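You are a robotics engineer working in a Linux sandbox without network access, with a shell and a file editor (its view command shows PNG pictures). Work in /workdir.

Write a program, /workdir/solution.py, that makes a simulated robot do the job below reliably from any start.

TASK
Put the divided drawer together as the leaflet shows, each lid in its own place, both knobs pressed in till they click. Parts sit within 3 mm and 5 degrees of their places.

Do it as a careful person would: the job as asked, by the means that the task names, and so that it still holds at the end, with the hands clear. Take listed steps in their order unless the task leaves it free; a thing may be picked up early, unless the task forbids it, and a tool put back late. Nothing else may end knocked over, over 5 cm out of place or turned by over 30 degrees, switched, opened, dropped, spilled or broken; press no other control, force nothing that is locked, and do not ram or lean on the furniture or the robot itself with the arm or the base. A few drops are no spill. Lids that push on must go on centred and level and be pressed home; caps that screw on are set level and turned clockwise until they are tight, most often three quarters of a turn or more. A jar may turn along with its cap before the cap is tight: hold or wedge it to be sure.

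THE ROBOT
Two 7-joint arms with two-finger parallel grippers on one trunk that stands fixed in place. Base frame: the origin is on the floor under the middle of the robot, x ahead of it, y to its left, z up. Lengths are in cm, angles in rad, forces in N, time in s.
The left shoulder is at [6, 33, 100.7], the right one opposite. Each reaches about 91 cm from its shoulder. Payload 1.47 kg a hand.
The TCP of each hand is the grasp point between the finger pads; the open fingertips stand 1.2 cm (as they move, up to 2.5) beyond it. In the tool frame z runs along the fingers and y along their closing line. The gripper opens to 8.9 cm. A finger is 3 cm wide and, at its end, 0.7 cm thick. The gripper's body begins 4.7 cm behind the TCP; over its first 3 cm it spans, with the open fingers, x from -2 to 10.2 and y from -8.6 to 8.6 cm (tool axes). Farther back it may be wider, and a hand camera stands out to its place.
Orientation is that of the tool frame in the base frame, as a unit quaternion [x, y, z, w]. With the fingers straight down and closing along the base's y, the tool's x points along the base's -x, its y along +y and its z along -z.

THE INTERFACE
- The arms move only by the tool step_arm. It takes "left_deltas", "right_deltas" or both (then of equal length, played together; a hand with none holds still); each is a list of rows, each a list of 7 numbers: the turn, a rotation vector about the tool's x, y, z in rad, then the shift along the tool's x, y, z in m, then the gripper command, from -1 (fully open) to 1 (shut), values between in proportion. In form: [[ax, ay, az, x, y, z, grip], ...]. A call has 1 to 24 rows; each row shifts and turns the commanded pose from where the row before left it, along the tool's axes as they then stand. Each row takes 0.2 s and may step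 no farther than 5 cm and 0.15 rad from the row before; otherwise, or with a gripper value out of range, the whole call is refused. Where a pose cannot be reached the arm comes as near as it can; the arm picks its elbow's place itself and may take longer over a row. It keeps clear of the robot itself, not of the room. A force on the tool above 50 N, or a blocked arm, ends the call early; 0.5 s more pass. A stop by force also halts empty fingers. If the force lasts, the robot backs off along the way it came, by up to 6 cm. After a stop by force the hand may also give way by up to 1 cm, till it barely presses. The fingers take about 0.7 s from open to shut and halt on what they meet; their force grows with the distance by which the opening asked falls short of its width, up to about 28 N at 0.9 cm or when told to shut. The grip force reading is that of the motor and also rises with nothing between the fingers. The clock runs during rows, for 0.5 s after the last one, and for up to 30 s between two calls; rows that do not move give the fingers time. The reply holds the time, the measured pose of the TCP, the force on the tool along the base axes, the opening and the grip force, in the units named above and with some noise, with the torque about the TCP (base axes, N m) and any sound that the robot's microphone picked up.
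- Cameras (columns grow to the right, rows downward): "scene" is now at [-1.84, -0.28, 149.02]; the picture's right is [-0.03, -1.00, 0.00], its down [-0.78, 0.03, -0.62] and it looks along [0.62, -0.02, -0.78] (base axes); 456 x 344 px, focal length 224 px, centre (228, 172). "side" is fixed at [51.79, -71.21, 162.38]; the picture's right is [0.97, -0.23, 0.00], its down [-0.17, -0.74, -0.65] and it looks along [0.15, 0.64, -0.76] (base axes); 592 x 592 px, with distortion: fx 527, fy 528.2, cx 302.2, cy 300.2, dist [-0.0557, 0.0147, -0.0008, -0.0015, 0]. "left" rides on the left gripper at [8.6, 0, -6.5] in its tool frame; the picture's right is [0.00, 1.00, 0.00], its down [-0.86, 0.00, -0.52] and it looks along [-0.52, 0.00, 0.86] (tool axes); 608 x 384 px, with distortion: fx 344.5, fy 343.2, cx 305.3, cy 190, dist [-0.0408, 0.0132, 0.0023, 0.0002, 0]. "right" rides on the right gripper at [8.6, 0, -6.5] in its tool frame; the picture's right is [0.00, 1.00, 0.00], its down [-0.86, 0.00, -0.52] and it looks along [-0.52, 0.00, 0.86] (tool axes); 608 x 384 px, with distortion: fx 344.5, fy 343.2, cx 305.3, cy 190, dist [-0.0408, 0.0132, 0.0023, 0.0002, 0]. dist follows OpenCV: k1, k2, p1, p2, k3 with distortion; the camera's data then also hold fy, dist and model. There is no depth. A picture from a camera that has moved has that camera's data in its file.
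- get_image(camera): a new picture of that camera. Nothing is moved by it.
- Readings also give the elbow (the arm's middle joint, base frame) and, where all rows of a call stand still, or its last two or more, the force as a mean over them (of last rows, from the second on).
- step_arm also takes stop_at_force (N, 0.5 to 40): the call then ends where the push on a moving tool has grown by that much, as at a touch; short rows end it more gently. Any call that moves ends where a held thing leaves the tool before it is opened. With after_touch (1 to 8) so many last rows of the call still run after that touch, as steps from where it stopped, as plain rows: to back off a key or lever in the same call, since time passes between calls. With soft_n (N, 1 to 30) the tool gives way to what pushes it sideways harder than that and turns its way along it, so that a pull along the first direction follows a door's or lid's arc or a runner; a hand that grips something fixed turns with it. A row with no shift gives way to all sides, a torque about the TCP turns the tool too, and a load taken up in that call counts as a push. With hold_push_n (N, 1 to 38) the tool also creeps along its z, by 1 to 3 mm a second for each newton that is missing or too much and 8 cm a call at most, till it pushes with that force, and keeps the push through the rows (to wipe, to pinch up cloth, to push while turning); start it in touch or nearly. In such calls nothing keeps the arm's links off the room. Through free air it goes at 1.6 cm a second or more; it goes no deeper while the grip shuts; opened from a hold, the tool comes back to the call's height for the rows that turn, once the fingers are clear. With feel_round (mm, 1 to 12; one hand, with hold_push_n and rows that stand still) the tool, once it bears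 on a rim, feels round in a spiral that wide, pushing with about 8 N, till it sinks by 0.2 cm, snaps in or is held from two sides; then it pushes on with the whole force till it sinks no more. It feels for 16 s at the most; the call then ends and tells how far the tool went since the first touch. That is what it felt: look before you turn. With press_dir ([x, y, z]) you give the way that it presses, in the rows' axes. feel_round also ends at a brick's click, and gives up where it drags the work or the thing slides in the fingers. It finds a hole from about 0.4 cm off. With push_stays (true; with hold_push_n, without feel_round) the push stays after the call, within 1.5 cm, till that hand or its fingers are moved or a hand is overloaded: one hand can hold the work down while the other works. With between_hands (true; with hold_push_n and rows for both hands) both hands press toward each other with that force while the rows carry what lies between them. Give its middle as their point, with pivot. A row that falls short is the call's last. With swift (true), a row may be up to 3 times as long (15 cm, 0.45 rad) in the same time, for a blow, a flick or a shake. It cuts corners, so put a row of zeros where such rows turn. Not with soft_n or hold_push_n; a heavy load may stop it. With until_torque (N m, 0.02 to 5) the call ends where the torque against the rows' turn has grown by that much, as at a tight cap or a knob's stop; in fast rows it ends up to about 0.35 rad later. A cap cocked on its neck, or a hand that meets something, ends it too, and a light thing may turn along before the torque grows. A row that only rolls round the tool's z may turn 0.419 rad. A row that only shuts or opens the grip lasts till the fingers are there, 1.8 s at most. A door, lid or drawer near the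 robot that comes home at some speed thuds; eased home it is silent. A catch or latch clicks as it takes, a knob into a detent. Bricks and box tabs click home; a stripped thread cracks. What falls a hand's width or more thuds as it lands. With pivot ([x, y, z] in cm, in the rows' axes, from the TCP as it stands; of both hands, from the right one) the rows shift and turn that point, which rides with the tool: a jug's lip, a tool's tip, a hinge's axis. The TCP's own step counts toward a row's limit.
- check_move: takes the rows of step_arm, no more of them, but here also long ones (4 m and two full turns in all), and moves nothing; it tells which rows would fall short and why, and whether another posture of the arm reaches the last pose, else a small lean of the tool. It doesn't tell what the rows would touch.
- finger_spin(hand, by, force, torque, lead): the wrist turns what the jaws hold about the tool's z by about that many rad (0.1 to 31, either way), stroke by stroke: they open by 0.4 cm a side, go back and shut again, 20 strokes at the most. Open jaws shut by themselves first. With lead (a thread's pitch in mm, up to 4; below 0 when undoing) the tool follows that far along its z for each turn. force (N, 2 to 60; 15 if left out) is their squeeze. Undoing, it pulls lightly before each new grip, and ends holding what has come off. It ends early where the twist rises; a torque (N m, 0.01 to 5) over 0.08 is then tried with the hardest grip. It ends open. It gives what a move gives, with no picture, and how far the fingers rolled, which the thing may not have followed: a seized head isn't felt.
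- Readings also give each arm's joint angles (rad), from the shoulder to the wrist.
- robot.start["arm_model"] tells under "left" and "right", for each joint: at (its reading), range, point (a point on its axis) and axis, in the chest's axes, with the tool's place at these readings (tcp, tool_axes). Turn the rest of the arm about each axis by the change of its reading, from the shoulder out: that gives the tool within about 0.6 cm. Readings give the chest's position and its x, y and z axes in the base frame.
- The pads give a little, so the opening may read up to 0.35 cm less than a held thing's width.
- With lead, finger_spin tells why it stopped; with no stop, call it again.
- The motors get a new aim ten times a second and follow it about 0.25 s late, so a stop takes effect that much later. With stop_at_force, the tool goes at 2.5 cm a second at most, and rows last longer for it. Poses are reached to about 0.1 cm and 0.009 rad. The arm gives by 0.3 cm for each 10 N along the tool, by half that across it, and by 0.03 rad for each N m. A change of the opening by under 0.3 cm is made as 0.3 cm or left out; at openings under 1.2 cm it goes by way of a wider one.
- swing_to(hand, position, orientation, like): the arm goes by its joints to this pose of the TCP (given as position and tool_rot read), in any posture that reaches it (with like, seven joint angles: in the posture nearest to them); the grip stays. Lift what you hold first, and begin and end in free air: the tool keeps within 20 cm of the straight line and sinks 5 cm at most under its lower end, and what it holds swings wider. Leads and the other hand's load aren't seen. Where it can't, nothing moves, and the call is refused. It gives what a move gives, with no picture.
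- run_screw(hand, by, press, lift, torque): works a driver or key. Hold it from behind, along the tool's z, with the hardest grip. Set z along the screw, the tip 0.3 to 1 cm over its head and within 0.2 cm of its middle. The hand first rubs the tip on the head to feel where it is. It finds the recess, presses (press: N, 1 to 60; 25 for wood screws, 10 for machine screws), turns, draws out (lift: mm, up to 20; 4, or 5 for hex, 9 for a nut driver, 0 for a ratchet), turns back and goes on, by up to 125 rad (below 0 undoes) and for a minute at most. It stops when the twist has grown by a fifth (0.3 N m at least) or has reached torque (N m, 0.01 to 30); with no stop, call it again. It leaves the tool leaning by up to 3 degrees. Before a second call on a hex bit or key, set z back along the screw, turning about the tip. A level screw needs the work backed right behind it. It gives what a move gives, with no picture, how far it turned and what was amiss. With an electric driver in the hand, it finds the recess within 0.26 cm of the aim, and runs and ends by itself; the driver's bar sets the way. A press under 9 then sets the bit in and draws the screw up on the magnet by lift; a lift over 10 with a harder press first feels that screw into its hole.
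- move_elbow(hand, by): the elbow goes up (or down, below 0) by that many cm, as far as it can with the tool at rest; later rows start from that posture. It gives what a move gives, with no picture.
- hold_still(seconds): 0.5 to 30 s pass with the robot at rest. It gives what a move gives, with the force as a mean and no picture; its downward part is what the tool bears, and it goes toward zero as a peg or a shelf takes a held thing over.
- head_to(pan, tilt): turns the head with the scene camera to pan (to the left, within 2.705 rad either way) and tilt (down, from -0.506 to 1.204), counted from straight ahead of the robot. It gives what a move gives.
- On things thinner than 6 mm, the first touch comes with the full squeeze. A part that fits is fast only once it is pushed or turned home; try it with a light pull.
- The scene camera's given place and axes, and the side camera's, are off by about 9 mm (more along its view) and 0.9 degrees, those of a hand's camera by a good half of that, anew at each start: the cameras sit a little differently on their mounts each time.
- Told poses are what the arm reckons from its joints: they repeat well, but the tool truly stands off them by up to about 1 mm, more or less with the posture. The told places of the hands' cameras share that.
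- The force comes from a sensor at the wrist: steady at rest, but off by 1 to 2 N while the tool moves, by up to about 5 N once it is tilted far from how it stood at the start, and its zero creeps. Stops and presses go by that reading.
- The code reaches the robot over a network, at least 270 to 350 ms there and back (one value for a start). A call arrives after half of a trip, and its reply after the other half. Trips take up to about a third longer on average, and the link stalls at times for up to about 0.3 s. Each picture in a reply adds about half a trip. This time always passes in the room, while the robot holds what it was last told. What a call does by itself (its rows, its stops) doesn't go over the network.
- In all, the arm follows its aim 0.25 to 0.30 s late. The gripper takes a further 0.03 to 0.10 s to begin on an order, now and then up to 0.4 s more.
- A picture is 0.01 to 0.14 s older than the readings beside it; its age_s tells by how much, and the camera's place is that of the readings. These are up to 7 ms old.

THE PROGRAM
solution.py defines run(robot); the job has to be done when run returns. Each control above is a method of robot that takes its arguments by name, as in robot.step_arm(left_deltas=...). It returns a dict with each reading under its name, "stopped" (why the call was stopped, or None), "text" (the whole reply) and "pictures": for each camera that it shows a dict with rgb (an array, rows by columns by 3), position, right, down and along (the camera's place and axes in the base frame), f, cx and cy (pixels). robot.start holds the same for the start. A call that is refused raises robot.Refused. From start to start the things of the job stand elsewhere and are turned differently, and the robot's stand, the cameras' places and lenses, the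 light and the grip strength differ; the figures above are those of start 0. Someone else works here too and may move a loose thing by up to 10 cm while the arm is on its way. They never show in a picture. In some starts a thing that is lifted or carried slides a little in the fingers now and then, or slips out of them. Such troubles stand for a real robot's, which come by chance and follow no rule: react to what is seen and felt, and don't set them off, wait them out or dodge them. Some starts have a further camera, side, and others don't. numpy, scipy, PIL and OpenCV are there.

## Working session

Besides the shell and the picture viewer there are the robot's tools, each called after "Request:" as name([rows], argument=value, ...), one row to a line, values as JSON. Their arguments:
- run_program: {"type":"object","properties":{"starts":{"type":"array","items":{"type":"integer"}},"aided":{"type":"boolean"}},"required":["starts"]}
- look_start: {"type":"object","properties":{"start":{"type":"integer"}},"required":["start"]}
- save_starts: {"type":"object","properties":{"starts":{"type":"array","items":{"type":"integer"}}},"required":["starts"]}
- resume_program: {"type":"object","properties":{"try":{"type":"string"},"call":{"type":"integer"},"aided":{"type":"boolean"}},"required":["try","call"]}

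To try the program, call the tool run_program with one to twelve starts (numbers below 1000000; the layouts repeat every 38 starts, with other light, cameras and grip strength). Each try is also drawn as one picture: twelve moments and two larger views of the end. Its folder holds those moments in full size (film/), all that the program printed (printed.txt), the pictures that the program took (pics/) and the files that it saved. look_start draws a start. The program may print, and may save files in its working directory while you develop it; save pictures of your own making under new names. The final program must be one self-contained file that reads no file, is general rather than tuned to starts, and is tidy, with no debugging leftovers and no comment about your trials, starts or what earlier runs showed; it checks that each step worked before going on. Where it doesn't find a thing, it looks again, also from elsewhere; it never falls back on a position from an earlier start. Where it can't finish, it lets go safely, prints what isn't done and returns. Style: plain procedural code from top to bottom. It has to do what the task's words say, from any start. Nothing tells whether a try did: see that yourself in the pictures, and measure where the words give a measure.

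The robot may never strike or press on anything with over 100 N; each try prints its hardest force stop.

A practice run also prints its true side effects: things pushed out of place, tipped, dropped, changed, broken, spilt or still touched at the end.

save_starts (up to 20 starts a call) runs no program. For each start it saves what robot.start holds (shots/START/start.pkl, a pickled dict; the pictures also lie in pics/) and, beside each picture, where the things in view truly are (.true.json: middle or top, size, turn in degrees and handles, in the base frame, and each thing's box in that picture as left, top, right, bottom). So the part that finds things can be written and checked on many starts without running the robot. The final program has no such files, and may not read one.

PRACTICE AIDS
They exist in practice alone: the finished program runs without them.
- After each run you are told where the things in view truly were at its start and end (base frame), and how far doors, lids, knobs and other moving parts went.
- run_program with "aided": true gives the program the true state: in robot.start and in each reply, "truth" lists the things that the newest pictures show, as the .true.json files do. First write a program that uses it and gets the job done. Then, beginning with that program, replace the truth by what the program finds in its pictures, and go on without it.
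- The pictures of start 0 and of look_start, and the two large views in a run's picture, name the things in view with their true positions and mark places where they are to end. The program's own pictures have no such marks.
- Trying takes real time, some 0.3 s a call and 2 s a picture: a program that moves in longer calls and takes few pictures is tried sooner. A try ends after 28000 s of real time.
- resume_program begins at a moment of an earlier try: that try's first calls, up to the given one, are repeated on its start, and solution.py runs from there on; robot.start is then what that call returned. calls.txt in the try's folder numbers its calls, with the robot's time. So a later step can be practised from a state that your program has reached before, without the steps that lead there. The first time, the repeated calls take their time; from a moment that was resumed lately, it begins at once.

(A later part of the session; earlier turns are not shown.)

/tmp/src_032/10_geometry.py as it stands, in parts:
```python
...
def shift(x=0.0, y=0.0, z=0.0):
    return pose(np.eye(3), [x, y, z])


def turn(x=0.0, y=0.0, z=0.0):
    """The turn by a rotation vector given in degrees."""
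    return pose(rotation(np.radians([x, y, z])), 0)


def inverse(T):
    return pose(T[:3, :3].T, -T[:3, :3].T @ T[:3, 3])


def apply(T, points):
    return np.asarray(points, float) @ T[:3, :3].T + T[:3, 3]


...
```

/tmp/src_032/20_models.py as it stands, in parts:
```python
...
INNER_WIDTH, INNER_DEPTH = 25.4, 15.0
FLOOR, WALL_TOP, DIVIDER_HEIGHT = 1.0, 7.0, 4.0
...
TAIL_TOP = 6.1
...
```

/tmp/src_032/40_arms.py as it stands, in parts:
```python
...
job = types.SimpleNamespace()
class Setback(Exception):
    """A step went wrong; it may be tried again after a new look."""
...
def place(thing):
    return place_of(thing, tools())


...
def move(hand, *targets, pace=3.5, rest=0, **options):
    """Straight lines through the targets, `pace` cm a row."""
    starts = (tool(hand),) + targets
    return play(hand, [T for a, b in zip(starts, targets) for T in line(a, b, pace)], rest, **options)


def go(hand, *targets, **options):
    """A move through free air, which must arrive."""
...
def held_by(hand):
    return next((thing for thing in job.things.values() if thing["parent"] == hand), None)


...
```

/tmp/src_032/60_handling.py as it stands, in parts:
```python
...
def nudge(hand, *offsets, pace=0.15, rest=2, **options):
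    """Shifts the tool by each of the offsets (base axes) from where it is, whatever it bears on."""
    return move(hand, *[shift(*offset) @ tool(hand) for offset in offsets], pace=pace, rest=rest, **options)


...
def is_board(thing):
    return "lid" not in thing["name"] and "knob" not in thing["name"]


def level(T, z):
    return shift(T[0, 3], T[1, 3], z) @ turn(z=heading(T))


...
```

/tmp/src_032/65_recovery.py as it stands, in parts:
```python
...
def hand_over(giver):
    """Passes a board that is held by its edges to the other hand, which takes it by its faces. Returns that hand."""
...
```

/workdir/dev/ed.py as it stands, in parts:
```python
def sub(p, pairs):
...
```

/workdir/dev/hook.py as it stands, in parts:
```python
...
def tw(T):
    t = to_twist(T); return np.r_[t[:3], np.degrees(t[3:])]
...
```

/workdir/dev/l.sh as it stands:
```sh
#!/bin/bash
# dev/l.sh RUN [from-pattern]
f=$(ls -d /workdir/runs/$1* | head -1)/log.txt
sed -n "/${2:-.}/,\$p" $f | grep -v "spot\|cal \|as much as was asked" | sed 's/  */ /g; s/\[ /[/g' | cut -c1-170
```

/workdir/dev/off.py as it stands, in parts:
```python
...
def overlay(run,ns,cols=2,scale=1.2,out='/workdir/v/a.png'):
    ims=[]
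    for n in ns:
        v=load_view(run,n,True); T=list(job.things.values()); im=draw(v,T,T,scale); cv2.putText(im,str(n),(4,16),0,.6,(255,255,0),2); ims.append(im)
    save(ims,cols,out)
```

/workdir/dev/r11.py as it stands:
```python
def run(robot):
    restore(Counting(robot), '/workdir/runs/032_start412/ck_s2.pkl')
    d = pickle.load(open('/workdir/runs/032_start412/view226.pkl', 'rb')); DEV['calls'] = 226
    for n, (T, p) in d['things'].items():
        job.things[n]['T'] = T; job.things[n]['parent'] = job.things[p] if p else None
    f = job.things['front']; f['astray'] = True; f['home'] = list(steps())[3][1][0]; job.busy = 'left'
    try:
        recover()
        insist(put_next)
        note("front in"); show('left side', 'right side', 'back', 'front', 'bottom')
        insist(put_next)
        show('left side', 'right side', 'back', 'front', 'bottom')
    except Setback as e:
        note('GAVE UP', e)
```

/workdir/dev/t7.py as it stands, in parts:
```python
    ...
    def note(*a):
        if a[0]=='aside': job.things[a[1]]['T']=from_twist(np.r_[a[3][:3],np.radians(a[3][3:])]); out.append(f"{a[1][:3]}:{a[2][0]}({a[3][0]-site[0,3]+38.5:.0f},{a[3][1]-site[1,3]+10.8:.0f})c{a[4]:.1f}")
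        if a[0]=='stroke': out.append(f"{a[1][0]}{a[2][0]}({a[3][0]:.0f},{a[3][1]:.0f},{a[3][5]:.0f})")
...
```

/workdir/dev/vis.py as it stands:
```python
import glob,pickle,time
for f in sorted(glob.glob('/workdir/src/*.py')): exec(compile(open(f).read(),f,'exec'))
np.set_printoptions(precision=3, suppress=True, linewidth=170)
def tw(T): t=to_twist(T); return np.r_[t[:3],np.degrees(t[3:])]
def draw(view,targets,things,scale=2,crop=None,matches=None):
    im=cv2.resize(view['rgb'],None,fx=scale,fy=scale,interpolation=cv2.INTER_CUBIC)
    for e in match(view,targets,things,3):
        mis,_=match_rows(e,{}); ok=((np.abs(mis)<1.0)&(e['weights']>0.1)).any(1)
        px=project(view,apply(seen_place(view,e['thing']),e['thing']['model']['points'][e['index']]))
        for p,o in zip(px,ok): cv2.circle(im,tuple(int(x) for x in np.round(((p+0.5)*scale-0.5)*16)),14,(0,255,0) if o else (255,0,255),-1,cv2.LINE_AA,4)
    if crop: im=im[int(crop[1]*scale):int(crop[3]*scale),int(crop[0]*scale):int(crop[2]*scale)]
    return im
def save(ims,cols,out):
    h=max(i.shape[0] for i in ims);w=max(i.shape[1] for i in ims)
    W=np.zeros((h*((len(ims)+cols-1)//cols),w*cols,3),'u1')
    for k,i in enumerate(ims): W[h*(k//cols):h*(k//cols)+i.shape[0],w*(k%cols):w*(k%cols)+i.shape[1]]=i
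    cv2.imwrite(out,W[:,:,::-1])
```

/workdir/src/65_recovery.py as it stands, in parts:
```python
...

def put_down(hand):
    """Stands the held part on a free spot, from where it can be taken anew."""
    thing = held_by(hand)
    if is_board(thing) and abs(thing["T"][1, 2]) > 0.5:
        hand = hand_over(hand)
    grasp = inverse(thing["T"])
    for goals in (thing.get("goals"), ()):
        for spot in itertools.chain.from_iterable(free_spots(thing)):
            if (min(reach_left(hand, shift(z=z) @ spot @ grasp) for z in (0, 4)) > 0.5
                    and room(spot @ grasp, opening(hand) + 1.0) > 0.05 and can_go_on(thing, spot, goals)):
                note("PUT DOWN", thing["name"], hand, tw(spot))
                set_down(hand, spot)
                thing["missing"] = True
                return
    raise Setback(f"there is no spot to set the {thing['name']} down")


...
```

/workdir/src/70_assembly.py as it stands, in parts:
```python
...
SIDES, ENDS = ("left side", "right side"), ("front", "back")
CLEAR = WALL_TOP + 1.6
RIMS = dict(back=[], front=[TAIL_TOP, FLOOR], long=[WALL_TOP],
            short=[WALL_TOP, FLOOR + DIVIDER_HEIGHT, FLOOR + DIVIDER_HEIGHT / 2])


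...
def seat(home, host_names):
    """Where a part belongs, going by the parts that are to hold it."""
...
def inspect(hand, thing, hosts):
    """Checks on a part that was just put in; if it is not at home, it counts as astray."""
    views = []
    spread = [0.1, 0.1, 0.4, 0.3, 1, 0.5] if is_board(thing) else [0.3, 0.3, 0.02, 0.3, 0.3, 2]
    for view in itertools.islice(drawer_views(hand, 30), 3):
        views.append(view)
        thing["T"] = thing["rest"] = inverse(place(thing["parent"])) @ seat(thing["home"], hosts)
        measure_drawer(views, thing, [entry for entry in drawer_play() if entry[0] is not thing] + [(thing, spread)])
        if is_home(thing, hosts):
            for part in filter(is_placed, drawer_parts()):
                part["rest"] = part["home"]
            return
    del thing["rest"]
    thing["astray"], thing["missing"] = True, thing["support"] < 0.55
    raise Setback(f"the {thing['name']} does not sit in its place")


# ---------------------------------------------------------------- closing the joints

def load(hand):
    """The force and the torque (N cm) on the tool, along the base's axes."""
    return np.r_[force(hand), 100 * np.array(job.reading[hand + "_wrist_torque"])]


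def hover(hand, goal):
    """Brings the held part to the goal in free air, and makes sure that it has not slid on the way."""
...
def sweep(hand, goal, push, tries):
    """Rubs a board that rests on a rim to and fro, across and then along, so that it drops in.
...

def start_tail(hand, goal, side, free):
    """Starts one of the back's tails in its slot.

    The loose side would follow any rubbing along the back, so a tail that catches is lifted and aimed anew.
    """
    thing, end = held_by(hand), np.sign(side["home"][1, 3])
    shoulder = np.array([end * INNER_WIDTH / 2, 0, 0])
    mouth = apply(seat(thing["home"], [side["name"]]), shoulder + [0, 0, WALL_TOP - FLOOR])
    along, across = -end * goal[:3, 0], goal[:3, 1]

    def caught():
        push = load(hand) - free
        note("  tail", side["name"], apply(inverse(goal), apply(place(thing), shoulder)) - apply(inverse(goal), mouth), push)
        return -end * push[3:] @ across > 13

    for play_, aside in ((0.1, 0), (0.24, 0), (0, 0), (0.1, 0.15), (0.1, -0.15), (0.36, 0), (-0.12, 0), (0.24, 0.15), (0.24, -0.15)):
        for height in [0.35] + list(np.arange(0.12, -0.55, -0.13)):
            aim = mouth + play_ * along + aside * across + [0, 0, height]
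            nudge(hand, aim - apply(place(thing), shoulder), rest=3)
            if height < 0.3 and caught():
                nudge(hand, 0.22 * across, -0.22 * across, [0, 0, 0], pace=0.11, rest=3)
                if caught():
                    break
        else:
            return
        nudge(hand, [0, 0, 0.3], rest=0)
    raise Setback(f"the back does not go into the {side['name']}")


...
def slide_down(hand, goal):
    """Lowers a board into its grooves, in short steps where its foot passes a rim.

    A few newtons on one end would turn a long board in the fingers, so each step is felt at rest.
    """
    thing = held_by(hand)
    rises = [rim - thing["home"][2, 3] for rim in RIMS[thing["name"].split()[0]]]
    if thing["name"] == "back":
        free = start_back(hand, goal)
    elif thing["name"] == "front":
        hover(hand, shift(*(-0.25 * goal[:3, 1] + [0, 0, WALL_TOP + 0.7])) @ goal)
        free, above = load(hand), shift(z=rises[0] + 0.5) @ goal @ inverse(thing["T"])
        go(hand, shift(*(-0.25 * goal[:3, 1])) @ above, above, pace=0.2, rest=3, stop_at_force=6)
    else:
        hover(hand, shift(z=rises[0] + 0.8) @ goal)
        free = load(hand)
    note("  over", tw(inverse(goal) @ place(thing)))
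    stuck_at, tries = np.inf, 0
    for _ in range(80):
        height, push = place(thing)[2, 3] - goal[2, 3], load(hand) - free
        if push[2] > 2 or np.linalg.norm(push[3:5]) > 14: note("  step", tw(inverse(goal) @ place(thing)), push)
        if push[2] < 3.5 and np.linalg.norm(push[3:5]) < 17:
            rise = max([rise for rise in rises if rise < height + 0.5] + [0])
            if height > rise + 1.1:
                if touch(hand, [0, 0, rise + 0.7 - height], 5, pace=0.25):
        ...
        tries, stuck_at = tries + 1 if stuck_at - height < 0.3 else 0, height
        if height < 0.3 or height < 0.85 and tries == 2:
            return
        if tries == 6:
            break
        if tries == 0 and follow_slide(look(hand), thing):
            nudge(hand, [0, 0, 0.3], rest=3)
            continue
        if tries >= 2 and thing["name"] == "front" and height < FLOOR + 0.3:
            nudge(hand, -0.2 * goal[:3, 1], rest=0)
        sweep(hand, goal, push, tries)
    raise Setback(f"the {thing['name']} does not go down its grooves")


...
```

```bash
cd /workdir; cat > /tmp/e1.py <<'EOF'
exec(open('/workdir/dev/ed.py').read())
sub(70,[
('''RIMS = dict(back=[], front=[TAIL_TOP, FLOOR], long=[WALL_TOP],
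            short=[WALL_TOP, FLOOR + DIVIDER_HEIGHT, FLOOR + DIVIDER_HEIGHT / 2])
''',
'''RIMS = dict(back=[WALL_TOP], front=[TAIL_TOP, FLOOR], long=[WALL_TOP],
            short=[WALL_TOP, FLOOR + DIVIDER_HEIGHT, FLOOR + DIVIDER_HEIGHT / 2])
TAIL_HEIGHTS = dict(back=[0.35, 0.12, -0.01, -0.14, -0.27, -0.4, -0.53], front=[0.24, 0.1, -0.03, -0.16, -0.29, -0.42])
TAIL_AIMS = dict(
    back=[(0.1, 0), (0.24, 0), (0, 0), (0.1, 0.15), (0.1, -0.15), (0.36, 0), (-0.12, 0), (0.24, 0.15), (0.24, -0.15)],
    front=[(0, -0.05), (-0.13, -0.05), (0.13, -0.05), (0, 0.1), (-0.13, 0.1), (0.13, 0.1), (-0.26, 0.1), (0.26, 0.1)])
'''),
(('def start_tail(hand, goal, side, free):','    note("  over", tw('),
'''def end_toward(thing, side):
    return np.sign(apply(inverse(thing["home"]), side["home"][:3, 3])[0])


def start_tail(hand, goal, side, free):
    """Starts the dovetail that joins the held board to one side.

    The loose side would follow any rubbing along the board, so a tail that catches is lifted and aimed anew.
    """
    thing = held_by(hand)
    name, end = thing["name"], end_toward(thing, side)
    shoulder = np.array([end * INNER_WIDTH / 2, 0, 0])
    mouth = apply(seat(thing["home"], [side["name"]]), shoulder + [0, 0, RIMS[name][0] - thing["home"][2, 3]])
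    along, across = -end * goal[:3, 0], goal[:3, 1]

    def caught():
        push = load(hand) - free
        note("  tail", side["name"], apply(inverse(goal), apply(place(thing), shoulder)) - apply(inverse(goal), mouth), push)
        return -end * push[3:] @ across > 13

    for inward, aside in TAIL_AIMS[name]:
        for height in TAIL_HEIGHTS[name]:
            aim = mouth + inward * along + aside * across + [0, 0, height]
            nudge(hand, aim - apply(place(thing), shoulder), rest=3)
            if height < 0.2 and caught():
                if name == "front":
                    break
                nudge(hand, 0.22 * across, -0.22 * across, [0, 0, 0], pace=0.11, rest=3)
                if caught():
                    break
        else:
            return
        nudge(hand, [0, 0, 0.3], rest=0)
    raise Setback(f"the {name} does not join the {side['name']}")


def start_tails(hand, goal):
    """Slants the back or the front, so that its dovetails enter one after the other. Returns the load in free air."""
    thing = held_by(hand)
    sides = sorted((job.things[name] for name in SIDES), key=lambda side: -abs(apply(side["T"], [thing["home"][0, 3], 0, 0])[1]))
    if thing["name"] == "back":
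        hover(hand, goal @ shift(z=WALL_TOP - FLOOR + 1.3) @ turn(y=2.2 * end_toward(thing, sides[0])))
        free = load(hand)
    else:
        slanted = goal @ shift(0, -0.25, TAIL_TOP + 0.52) @ turn(y=1.2 * end_toward(thing, sides[0]))
        hover(hand, shift(z=1.3) @ slanted)
        free = load(hand)
        go(hand, slanted @ inverse(thing["T"]), pace=0.2, rest=3, stop_at_force=6)
    for side in sides:
        start_tail(hand, goal, side, free)
    here = inverse(goal) @ place(thing)
    move(hand, goal @ shift(here[0, 3] / 2, 0, here[2, 3]) @ inverse(thing["T"]), pace=0.1, rest=3)
    return free


def slide_down(hand, goal):
    """Lowers a board into its grooves, in short steps where its foot passes a rim.

    A few newtons on one end would turn a long board in the fingers, so each step is felt at rest.
    """
    thing = held_by(hand)
    rises = [rim - thing["home"][2, 3] for rim in RIMS[thing["name"].split()[0]]]
    if thing["name"] in ENDS:
        free = start_tails(hand, goal)
    else:
        hover(hand, shift(z=rises[0] + 0.8) @ goal)
        free = load(hand)
'''),
])
EOF
python3 /tmp/e1.py; dev/build.sh dev/r11.py; sed -n '/^def dovetail/,/^def /p' src/20_models.py
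```

```text
UNDEFINED k in top
smoke ok
def dovetail(root, length, neck, tip, z_full, z_end, chamfer=0.12):
    """A sliding tail whose end at z_end is chamfered; length is signed along x."""
    sign, up = np.sign(length), np.sign(z_end - z_full)
    full = [(root, -neck / 2), (root, neck / 2), (root + length, -tip / 2), (root + length, tip / 2)]
    small = [(x - sign * chamfer * (x != root), y - np.sign(y) * chamfer) for x, y in full]
    return [prism(full, (z_full, z_end - 0.3 * up)), np.r_[prism(full, [z_end - 0.3 * up]), prism(small, [z_end])]]


def bottom_model():
```

Request:
resume_program(try="032_start412", call=226)

```text
start 412: the program ran to its end; ended at 847 s after 113 calls; force stops 0; side effects: drawer front is still touched; picture: runs/035_start412/film.png
truly, at the start (base frame, cm): drawer bottom middle [68.2, 5.3, 74.5], turned 79.0 degrees; left drawer side middle [72.7, 23.5, 78.1], turned -90.0 degrees; right drawer side middle [75.7, -21.5, 78.1], turned -90.0 degrees; drawer back middle [72.0, 37.0, 77.6], turned 0.0 degrees; oak drawer front middle [72.0, 42.0, 78.1], turned 0.0 degrees; long divider middle [72.0, 32.5, 76.6], turned 0.0 degrees; long divider middle [72.0, 28.0, 76.6], turned 0.0 degrees; short divider middle [75.0, -26.0, 76.6], turned 0.0 degrees; short divider middle [75.0, -30.5, 76.6], turned 0.0 degrees; short divider middle [75.0, -35.0, 76.6], turned 0.0 degrees; short divider middle [75.0, -39.5, 76.6], turned 0.0 degrees; walnut lid middle [63.0, -47.7, 75.3], turned -83.0 degrees; maple lid middle [72.3, -14.3, 75.3], turned -21.0 degrees; cherry lid middle [59.0, -25.8, 75.3], turned 40.0 degrees; walnut knob middle [58.1, -12.9, 76.9], turned -90.0 degrees; walnut knob middle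 [58.1, -18.1, 76.9], turned -90.0 degrees
truly, at the end (base frame, cm): drawer bottom middle [64.0, 5.3, 74.5], turned 90.0 degrees; left drawer side middle [64.8, 18.5, 77.5], turned -90.0 degrees; right drawer side middle [63.2, -8.0, 77.5], turned -91.0 degrees; drawer back middle [71.4, 5.1, 78.0], turned -94.0 degrees; oak drawer front middle [65.9, -38.8, 89.5], turned -180.0 degrees; long divider middle [72.0, 32.5, 76.6], turned 0.0 degrees; long divider middle [72.0, 28.0, 76.6], turned 0.0 degrees; short divider middle [75.0, -26.0, 76.6], turned 0.0 degrees; short divider middle [75.0, -30.5, 76.6], turned 0.0 degrees; short divider middle [75.0, -35.0, 76.6], turned 0.0 degrees; short divider middle [75.0, -39.5, 76.6], turned 0.0 degrees; walnut lid middle [63.0, -47.7, 75.3], turned -83.0 degrees; maple lid middle [72.3, -14.3, 75.3], turned -21.0 degrees; cherry lid middle [59.0, -25.8, 75.3], turned 40.0 degrees; walnut knob middle [58.1, -12.9, 76.9], turned -90.0 degrees; walnut knob middle [58.1, -18.1, 76.9], turned -90.0 degrees
```

```bash
cd /workdir; dev/l.sh 035_start412 | head -70 | cut -c1-150
```

```text
[232] find drawer 0.6 [0.152 0.051 -0.041 -0.327 -0.044 -0.613] 0.812
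[232] PUT front right 0.426 [-0. -0. 6.2 0. 180. 0. ] [-8.95 0. 0. 0. 0. -90. ]
[237] take front right [0.002 -0.23 -0.099 -0.57 -0.323 0.79 ] 0.876 0.752 363
[242] gripped 1.79 28.2 [-0.6 0.16 0.28]
[243] first 0.676 [0.02 -0.012 -0.169 0.009 -0.251 -0.152]
[246] in hand 0.65 0.66 0.013
[248] in hand 0.69 0.69 -0.003
[248] SHOVED left side [-0.579 13.352 0.004 -0.066 -0.006 0.012] [0.119 13.346 -0.005 -0.079 -0.005 -0.011] 0.302 0.707
[248] sight 0.862 [0.385 -0.035 0.095 0.394 0.013 -0.069] held [-0.024 -0.018 -0.039 0.002 -0.016 0.033] 0.611
[250] in hand 0.75 0.75 -0.002
[253] tail right side [0.027 -0.093 0.118] [-0.18 -0.01 0.23 2. -3. 0. ]
[254] tail right side [0.031 -0.011 0.047] [-0.43 -0.13 0.05 1. 0. -4. ]
[255] tail right side [0.011 0.006 -0.202] [-0.24 0.04 0.04 1. -2. -1. ]
[256] tail right side [0.036 -0.072 -0.242] [-0.13 -0.04 0.39 -2. -6. 2. ]
[257] tail right side [-0.077 -0.059 -0.247] [-0.64 -0.68 4.11 -2. -6. 4. ]
[259] tail left side [-0.029 -0.079 0.241] [-2.27 -0.27 3.04 40. 3. 12. ]
[262] tail left side [-0.133 -0.016 0.065] [-0.1 -0.21 0.02 3. -4. 1. ]
[263] tail left side [-0.124 -0.005 0.005] [-0.15 -0.23 0.23 3. -4. 2. ]
[264] tail left side [-0.127 -0.126 -0.165] [-0.24 -0.07 -0.07 2. -5. -1. ]
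[265] tail left side [-0.123 -0.015 -0.245] [-0.3 0.03 -0.11 1. -1. 1. ]
[266] tail left side [-0.123 -0.015 -0.425] [-0.17 -0.03 -0.02 -1. -2. 1. ]
[267] over [-0.211 -0.012 5.323 0.242 -0.074 -0.186]
[273] step [-0.276 -0.003 1.164 0.15 0.329 -0.186] [-0.22 -0.83 2.24 22. -4. 2. ]
[274] in hand 0.71 0.72 -0.018
[274] bears -10.098
[275] step [-0.265 -0.061 1.094 0.071 0.246 -0.509] [-0.18 -0.02 0.94 17. -3. 1. ]
[275] bears -17.33
[276] step [-0.277 -0.045 1.094 0.238 0.089 -0.107] [-0.01 0.55 0.74 17. 0. 2. ]
[277] bears -17.169
[279] step [-0.26 -0.196 1.033 0.321 0.01 -0.269] [-0.49 -0.1 2.38 25. 1. 2. ]
[280] bears -10.655
[281] step [-0.286 -0.496 1.033 0.164 -0.157 -0.269] [0.21 1.36 2.18 -6. -4. 0. ]
[282] step [-0.278 -0.473 1.033 0.001 -0.161 -0.347] [-2.25 1.43 5.92 -8. 8. -6. ]
[283] bears 1.222
[284] step [-0.302 -0.559 1.033 0.326 -0.152 -0.269] [0.38 1.9 5.64 -9. -8. 1. ]
[285] bears 1.298
[286] step [-0.345 -0.721 1.004 0.391 0.417 -0.269] [1.32 2.23 3.78 24. -15. 3. ]
[286] SETBACK the front does not go down its grooves
[291] find drawer 0.625 [-0.264 0.053 0.08 -0.094 -0.056 1.126] 0.772
[299] find drawer 0.717 [-0.006 0.044 0.098 -0.103 -0.102 0.063] 0.834
[307] find drawer 0.738 [0.011 -0.063 0.067 -0.093 -0.018 0.015] 0.816
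[315] find drawer 0.695 [-0.011 0.018 0.054 -0.113 0.052 -0.001] 0.84
[323] find drawer 0.726 [0.014 -0.004 0.109 -0.129 -0.102 -0.027] 0.836
[331] find drawer 0.707 [-0.008 0.024 0.06 -0.077 0.05 -0.013] 0.837
[339] find drawer 0.689 [-0.015 -0.036 0.08 -0.126 0.072 0.038] 0.83
```

```bash
cd /workdir; cat > /tmp/o.py <<'EOF'
exec(open('/workdir/dev/off.py').read())
overlay('035_start412',[248,250,274,291],2,1.3)
EOF
python3 /tmp/o.py; ls runs/035_start412/film
```

```text
00_544s.png
01_573s.png
02_573s.png
03_604s.png
04_637s.png
05_674s.png
06_674s.png
07_710s.png
08_756s.png
09_806s.png
10_806s.png
11_847s.png
```

View /workdir/v/a.png

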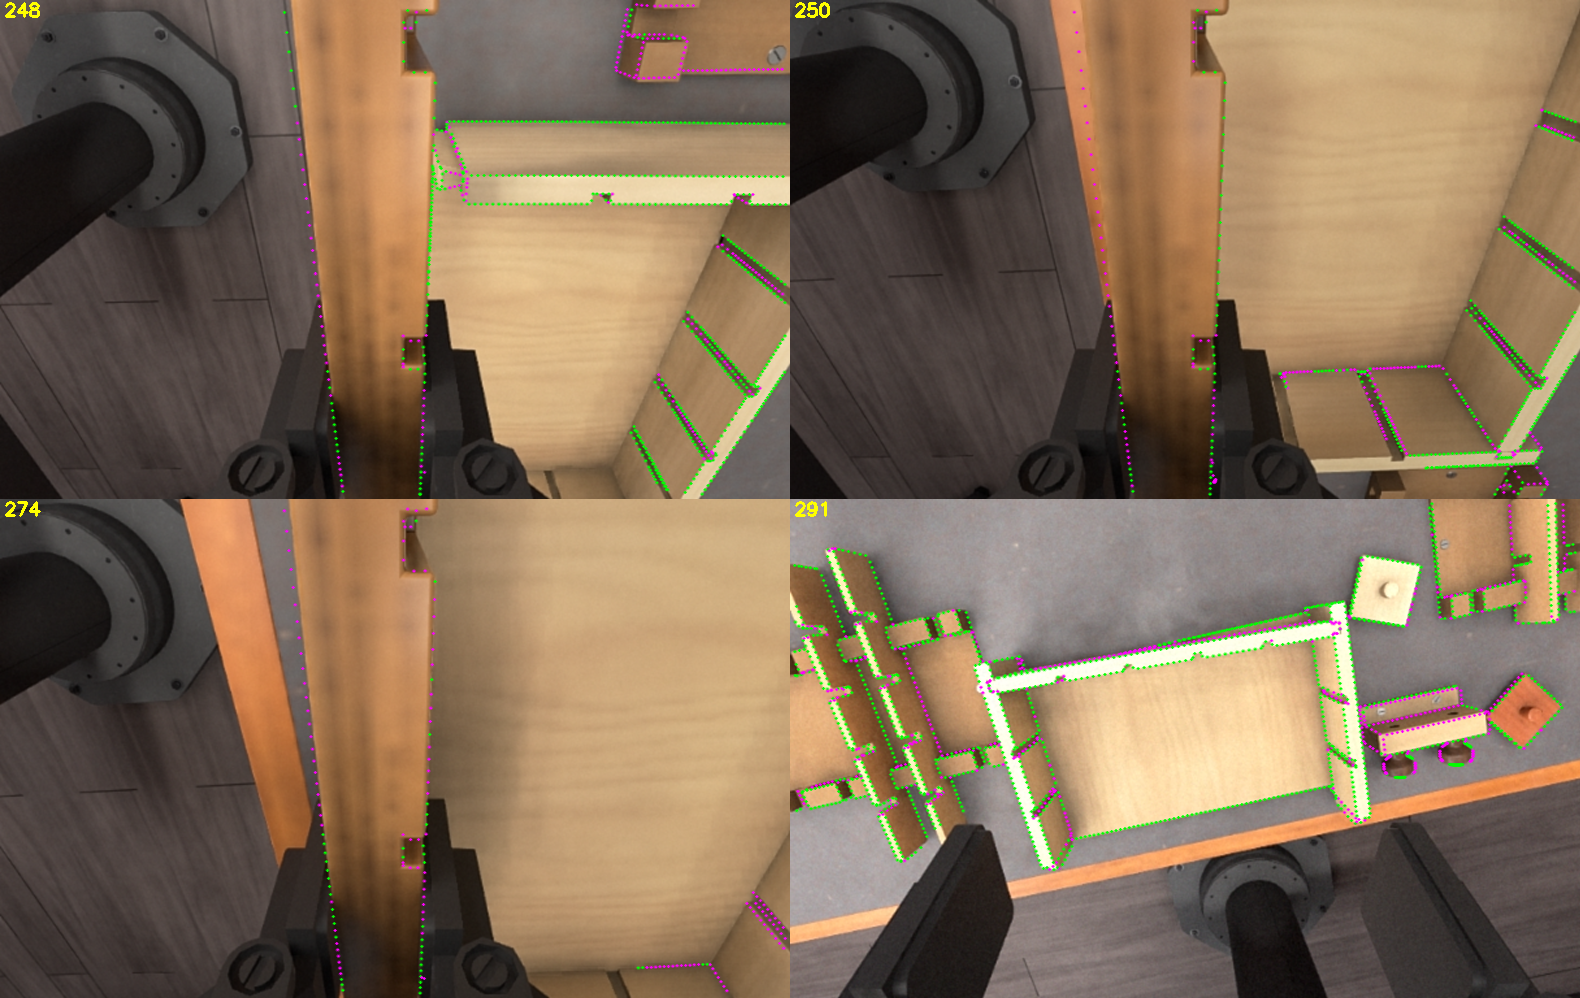

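```bash
cd /workdir; cat > /tmp/e1.py <<'EOF'
exec(open('/workdir/dev/ed.py').read())
sub(70,[
('''    here = inverse(goal) @ place(thing)
    move(hand, goal @ shift(here[0, 3] / 2, 0, here[2, 3]) @ inverse(thing["T"]), pace=0.1, rest=3)
    return free
''','''    if thing["name"] == "front":
        square = level(seat(thing["home"], ["bottom"]), goal[2, 3])
        goal = square @ shift(y=min(-0.1, apply(inverse(square), goal[:3, 3])[1]))
    here = inverse(goal) @ place(thing)
    move(hand, goal @ shift(here[0, 3] / 2, 0, here[2, 3]) @ inverse(thing["T"]), pace=0.1, rest=3)
    return free
'''),
('''    """Slants the back or the front, so that its dovetails enter one after the other. Returns the load in free air."""''',
'''    """Slants the back or the front, so that its dovetails enter one after the other. Returns the load in free air.

    The front then draws the sides along, till it stands square and just clear of the bottom's edge.
    """'''),
('''        if tries >= 2 and thing["name"] == "front" and height < FLOOR + 0.3:
            nudge(hand, -0.2 * goal[:3, 1], rest=0)
        sweep(hand, goal, push, tries)
''','''        if thing["name"] == "front" and abs(height - FLOOR) < 0.3:
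            nudge(hand, [0, 0, 0.25], [0, 0, 0.25] - 0.18 * goal[:3, 1], rest=3)
        else:
            sweep(hand, goal, push, tries)
'''),
])
sub(65,[
('''def put_down(hand):
    """Stands the held part on a free spot, from where it can be taken anew."""
    thing = held_by(hand)
    if is_board(thing) and abs(thing["T"][1, 2]) > 0.5:
        hand = hand_over(hand)
''','''def put_down(hand, must=True):
    """Stands the held part on a free spot, from where it can be taken anew."""
    thing = held_by(hand)
    if is_board(thing) and abs(thing["T"][1, 2]) > 0.5:
        hand = hand_over(hand)
'''),
('''                thing["missing"] = True
                return
    raise Setback(f"there is no spot to set the {thing['name']} down")
''','''                thing["missing"] = True
                return
    if must:
        raise Setback(f"there is no spot to set the {thing['name']} down")
'''),
('''            put_down(hand)


def search_for''','''            put_down(hand, thing["name"] not in wanted or "home" not in thing)


def search_for'''),
])
EOF
python3 /tmp/e1.py; sed -i 's/grep -v "spot\\|cal /grep -v "  spot\\|cal /' dev/l.sh; grep -n 'note(' src/50_survey.py | head; dev/build.sh dev/r11.py
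```

```text
59:            note("rack", hand, target, *[(f[1], tw(f[2])) for f in found])
65:                note("  fitted", tw(rack["T"]), [board["support"] for board in boards])
86:            note("leaflet", _, tw(leaflet["T"]), leaflet["support"])
101:            note("leaflet foot", score, tw(inverse(leaflet["T"]) @ T))
116:    note("cal", hand, [t[0] for t in tries], tw(view["error"]["T"]))
133:    note("mount", hand, tw(job.mounts[hand]["T"]), job.mounts[hand]["spread"], tw(job.things[hand + " rack"]["T"]))
134:    note("  errors", np.abs([tw(view["error"]["T"]) for view in views]).max(0))
167:            note("spot", kind, round(score, 2), tw(thing["T"]), round(thing["support"], 2), thing["seen"], len(mat), len(ring))
191:    note("colours", *[lid["colour"] for lid in found])
UNDEFINED k in top
smoke ok
```

```bash
cd /workdir; sed -i 's/grep -v "  spot/grep -v "\\] spot/' dev/l.sh; cat dev/l.sh
```

```text
#!/bin/bash
# dev/l.sh RUN [from-pattern]
f=$(ls -d /workdir/runs/$1* | head -1)/log.txt
sed -n "/${2:-.}/,\$p" $f | grep -v "\] spot\|cal \|as much as was asked" | sed 's/  */ /g; s/\[ /[/g' | cut -c1-170
```

Request:
resume_program(try="032_start412", call=226)

```text
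start 412: the program ran to its end; ended at 923 s after 175 calls; force stops 0; side effects: drawer left on the floor; drawer right on the floor; drawer front on the floor; drawer back is still touched; drawer long2 is still touched; picture: runs/036_start412/film.png
truly, at the start (base frame, cm): drawer bottom middle [68.2, 5.3, 74.5], turned 79.0 degrees; left drawer side middle [72.7, 23.5, 78.1], turned -90.0 degrees; right drawer side middle [75.7, -21.5, 78.1], turned -90.0 degrees; drawer back middle [72.0, 37.0, 77.6], turned 0.0 degrees; oak drawer front middle [72.0, 42.0, 78.1], turned 0.0 degrees; long divider middle [72.0, 32.5, 76.6], turned 0.0 degrees; long divider middle [72.0, 28.0, 76.6], turned 0.0 degrees; short divider middle [75.0, -26.0, 76.6], turned 0.0 degrees; short divider middle [75.0, -30.5, 76.6], turned 0.0 degrees; short divider middle [75.0, -35.0, 76.6], turned 0.0 degrees; short divider middle [75.0, -39.5, 76.6], turned 0.0 degrees; walnut lid middle [63.0, -47.7, 75.3], turned -83.0 degrees; maple lid middle [72.3, -14.3, 75.3], turned -21.0 degrees; cherry lid middle [59.0, -25.8, 75.3], turned 40.0 degrees; walnut knob middle [58.1, -12.9, 76.9], turned -90.0 degrees; walnut knob middle [58.1, -18.1, 76.9], turned -90.0 degrees
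truly, at the end (base frame, cm): drawer bottom middle [25.7, 0.7, 10.3], turned 78.0 degrees; left drawer side middle [28.1, 14.1, 8.5], turned -106.0 degrees; right drawer side middle [21.5, -12.9, 8.6], turned -99.0 degrees; drawer back middle [17.0, 1.1, 12.5], turned -99.0 degrees; oak drawer front middle [32.2, -1.0, 3.4], turned -104.0 degrees; long divider middle [72.0, 32.5, 76.6], turned 0.0 degrees; long divider middle [63.1, 41.2, 85.7], turned 0.0 degrees; short divider middle [75.0, -26.0, 76.6], turned 0.0 degrees; short divider middle [75.0, -30.5, 76.6], turned 0.0 degrees; short divider middle [75.0, -35.0, 76.6], turned 0.0 degrees; short divider middle [75.0, -39.5, 76.6], turned 0.0 degrees; walnut lid middle [63.0, -47.7, 75.3], turned -83.0 degrees; maple lid middle [72.3, -14.3, 75.3], turned -21.0 degrees; cherry lid middle [59.0, -25.8, 75.3], turned 40.0 degrees; walnut knob middle [58.1, -13.1, 76.9], turned -83.0 degrees; walnut knob middle [58.1, -18.1, 76.9], turned -90.0 degrees
```

```bash
cd /workdir; dev/l.sh 036_start412 | head -50 | cut -c1-150
```

```text
[232] find drawer 0.6 [0.152 0.051 -0.041 -0.327 -0.044 -0.613] 0.812
[232] PUT front right 0.426 [-0. -0. 6.2 0. 180. 0. ] [-8.95 0. 0. 0. 0. -90. ]
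[237] take front right [0.063 -0.224 -0.18 -0.371 -0.471 0.987] 0.863 0.755 211
[242] gripped 1.79 27.6 [-0.32 -0.05 0.48]
[243] first 0.636 [-0.058 0.004 -0.064 -0.006 0.033 0.501]
[246] in hand 0.72 0.72 0.02
[248] in hand 0.78 0.78 0.021
[248] SHOVED left side [-0.81 13.297 0.006 0.051 -0.012 0.042] [0.297 13.301 0.026 0.015 -0.013 0.034] 0.38 0.744
[248] sight 0.859 [0.405 -0.001 0.084 0.424 0.271 -0.222] held [-0.045 -0.003 -0.078 -0.017 -0.055 0.04 ] 0.721
[250] in hand 0.63 0.69 0.018
[253] tail right side [-0.057 -0.057 0.133] [-0.34 0.03 0.22 -4. -9. 0. ]
[254] tail right side [0.072 -0.05 0.013] [-0.13 0.02 0.12 -5. -2. 0. ]
[255] tail right side [-0.056 -0.077 -0.187] [-0.22 0.04 -0.06 -3. -6. 0. ]
[256] tail right side [0.052 -0.051 -0.267] [-0.17 0.02 0.04 -4. -1. 0. ]
[257] tail right side [0.058 -0.032 -0.257] [-0.42 0.1 2.67 -13. 0. -3. ]
[259] tail left side [-0.022 -0.005 0.169] [-0.78 -0.07 1.03 14. -4. 4. ]
[262] tail left side [-0.099 -0.091 0.122] [-0.15 -0.12 0.01 0. -4. -1. ]
[263] tail left side [-0.168 0.004 -0.124] [-0.15 -0.4 0.03 -6. -3. 1. ]
[264] tail left side [-0.108 -0.102 -0.058] [-0.24 -0.04 -0.09 1. -3. 0. ]
[265] tail left side [-0.113 -0.022 -0.368] [-0.12 -0.03 0.06 -1. -3. 0. ]
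[266] tail left side [-0.115 -0.014 -0.395] [-0.1 -0.19 0.07 -2. -3. 0. ]
[267] over [-0.296 -0.37 5.405 -0.037 0.702 1.971]
[267] step [-0.296 -0.37 5.405 -0.037 0.702 1.971] [0.36 -0.08 1.05 14. -6. -6. ]
[273] step [-0.26 -0.359 1.054 0.051 0.461 1.971] [-0.28 -1.03 2.28 22. -5. 1. ]
[274] in hand 0.63 0.7 0.032
[277] step [-0.281 -0.511 1.034 0.051 0.461 2.133] [-0.02 -1.56 2.75 24. -6. 8. ]
[285] step [-0.238 -0.729 0.044 0.051 0.461 2.053] [-0.36 -1.2 2.14 26. -6. 1. ]
[290] inspect front [0.01 -0.21 0.04] [-0.02 -0.21 0. ] 0.877 277 0.654 [63.975 5.143 -0.834]
[290] front in
[290] left side [63.815 18.37 73.991 -0.317 -0.152 -1.127] 0.81
[290] back [71.844 4.999 75.024 -0.068 0.21 86.799] 0.26
[290] front [54.975 5.313 74.02 0.466 -0.631 -91.279] 0.88
[290] right side [63.217 -8.143 74.053 -0.276 -0.133 -1.156] 0.78
[290] bottom [63.975 5.143 74.005 -0.186 -0.126 -0.834] 0.77
[290] PUT long divider 1 left 0.537 [0. 0. 3.167 180. 0. 0. ] [-3.15 0. 1. 0. 0. -90. ]
[296] take long divider 1 left [0.07 0.024 0.094 -0.156 -0.068 -0.066] 0.909 0.798 186
[301] gripped 0.59 27.4 [0.58 0.63 -0.2 ]
[302] first 0.889 [0.016 -0.023 0.031 0.003 0.046 0.069]
[305] in hand 0.25 0.42 0.215
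[306] SOUND heard: thud
[307] in hand 0.23 0.34 0.238
[307] sight 0.083 [0.117 0.179 0.218 0.093 0.067 0.532] held [0.092 -0.062 -0.001 0.003 0.001 0.01 ] 0.478
[307] SETBACK the drawer is not where it was
[317] SETBACK the drawer was not found
[331] SETBACK the drawer was not found
[345] SETBACK the drawer was not found
[359] SETBACK the drawer was not found
[373] SETBACK the drawer was not found
[387] SETBACK the drawer was not found
[401] SETBACK the drawer was not found
```

```bash
cd /workdir; cat > /tmp/o.py <<'EOF'
exec(open('/workdir/dev/off.py').read())
overlay('036_start412',[290,296,302,305],2,1.2)
EOF
python3 /tmp/o.py; ls runs/036_start412/film; sed -n 288,308p runs/036_start412/calls.txt; grep -E "^(29[0-9]|30[0-9]) " runs/036_start412/joints.txt
```

```text
00_544s.png
01_573s.png
02_604s.png
03_637s.png
04_671s.png
05_708s.png
06_708s.png
07_747s.png
08_786s.png
09_830s.png
10_878s.png
11_923s.png
288 670.9 s step_arm
289 674.8 s step_arm
290 675.2 s get_image
291 677.8 s step_arm
292 682.5 s step_arm
293 684.0 s swing_to
294 688.5 s step_arm
295 691.6 s step_arm
296 692.0 s get_image
297 693.7 s step_arm
298 695.0 s step_arm
299 697.3 s step_arm
300 698.8 s step_arm
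301 700.1 s step_arm
302 700.5 s get_image
303 703.0 s step_arm
304 707.9 s step_arm
305 708.4 s get_image
306 712.0 s step_arm
307 712.3 s get_image
308 715.8 s step_arm
291 step_arm left [ 32.  43. 106.] [-0.28 -0.69 -0.06  2.37 -0.04  1.47 -0.32] [ -8.  29. 127.]
292 step_arm right [ 32. -43. 106.] [ 0.05 -0.74 -0.28  2.37 -0.19  1.49 -0.14] [-10. -35. 126.]
293 swing_to right [ 32. -43. 106.] [-0.26 -0.7  -0.07  2.37 -0.04  1.47 -0.31] [ -8. -30. 127.]
294 step_arm left [72. 28. 85.] [-0.01  0.79  0.13  1.23 -0.1   1.13  0.12] [ 30.  32. 118.]
295 step_arm left [72. 28. 83.] [-0.    0.82  0.12  1.26 -0.1   1.07  0.13] [ 31.  33. 117.]
297 step_arm left [72. 28. 83.] [-0.    0.81  0.12  1.27 -0.1   1.06  0.13] [ 31.  32. 117.]
298 step_arm left [72. 28. 81.] [-0.01  0.84  0.12  1.26 -0.1   1.05  0.13] [ 31.  33. 116.]
299 step_arm left [72. 28. 78.] [-0.    0.88  0.12  1.29 -0.11  0.97  0.13] [ 32.  32. 115.]
300 step_arm left [72. 28. 78.] [-0.    0.88  0.12  1.29 -0.11  0.97  0.13] [ 32.  32. 115.]
301 step_arm left [72. 28. 78.] [-0.    0.88  0.12  1.29 -0.11  0.97  0.13] [ 32.  32. 115.]
303 step_arm left [72. 28. 80.] [-0.    0.84  0.12  1.28 -0.1   1.01  0.13] [ 31.  32. 116.]
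304 step_arm left [57. 22. 86.] [-0.23  0.35  0.48  1.97 -0.2   0.87 -1.23] [ 20.  34. 127.]
306 step_arm left [57. -4. 86.] [ 0.26  0.72  0.52  1.43 -0.38  1.09 -0.75] [ 27.  25. 120.]
308 step_arm left [57. -4. 89.] [ 0.26  0.68  0.53  1.39 -0.35  1.16 -0.77] [ 27.  25. 121.]
309 step_arm left [63. 41. 89.] [-0.24  0.42  0.11  1.71 -0.05  1.02 -0.11] [ 22.  36. 125.]
```

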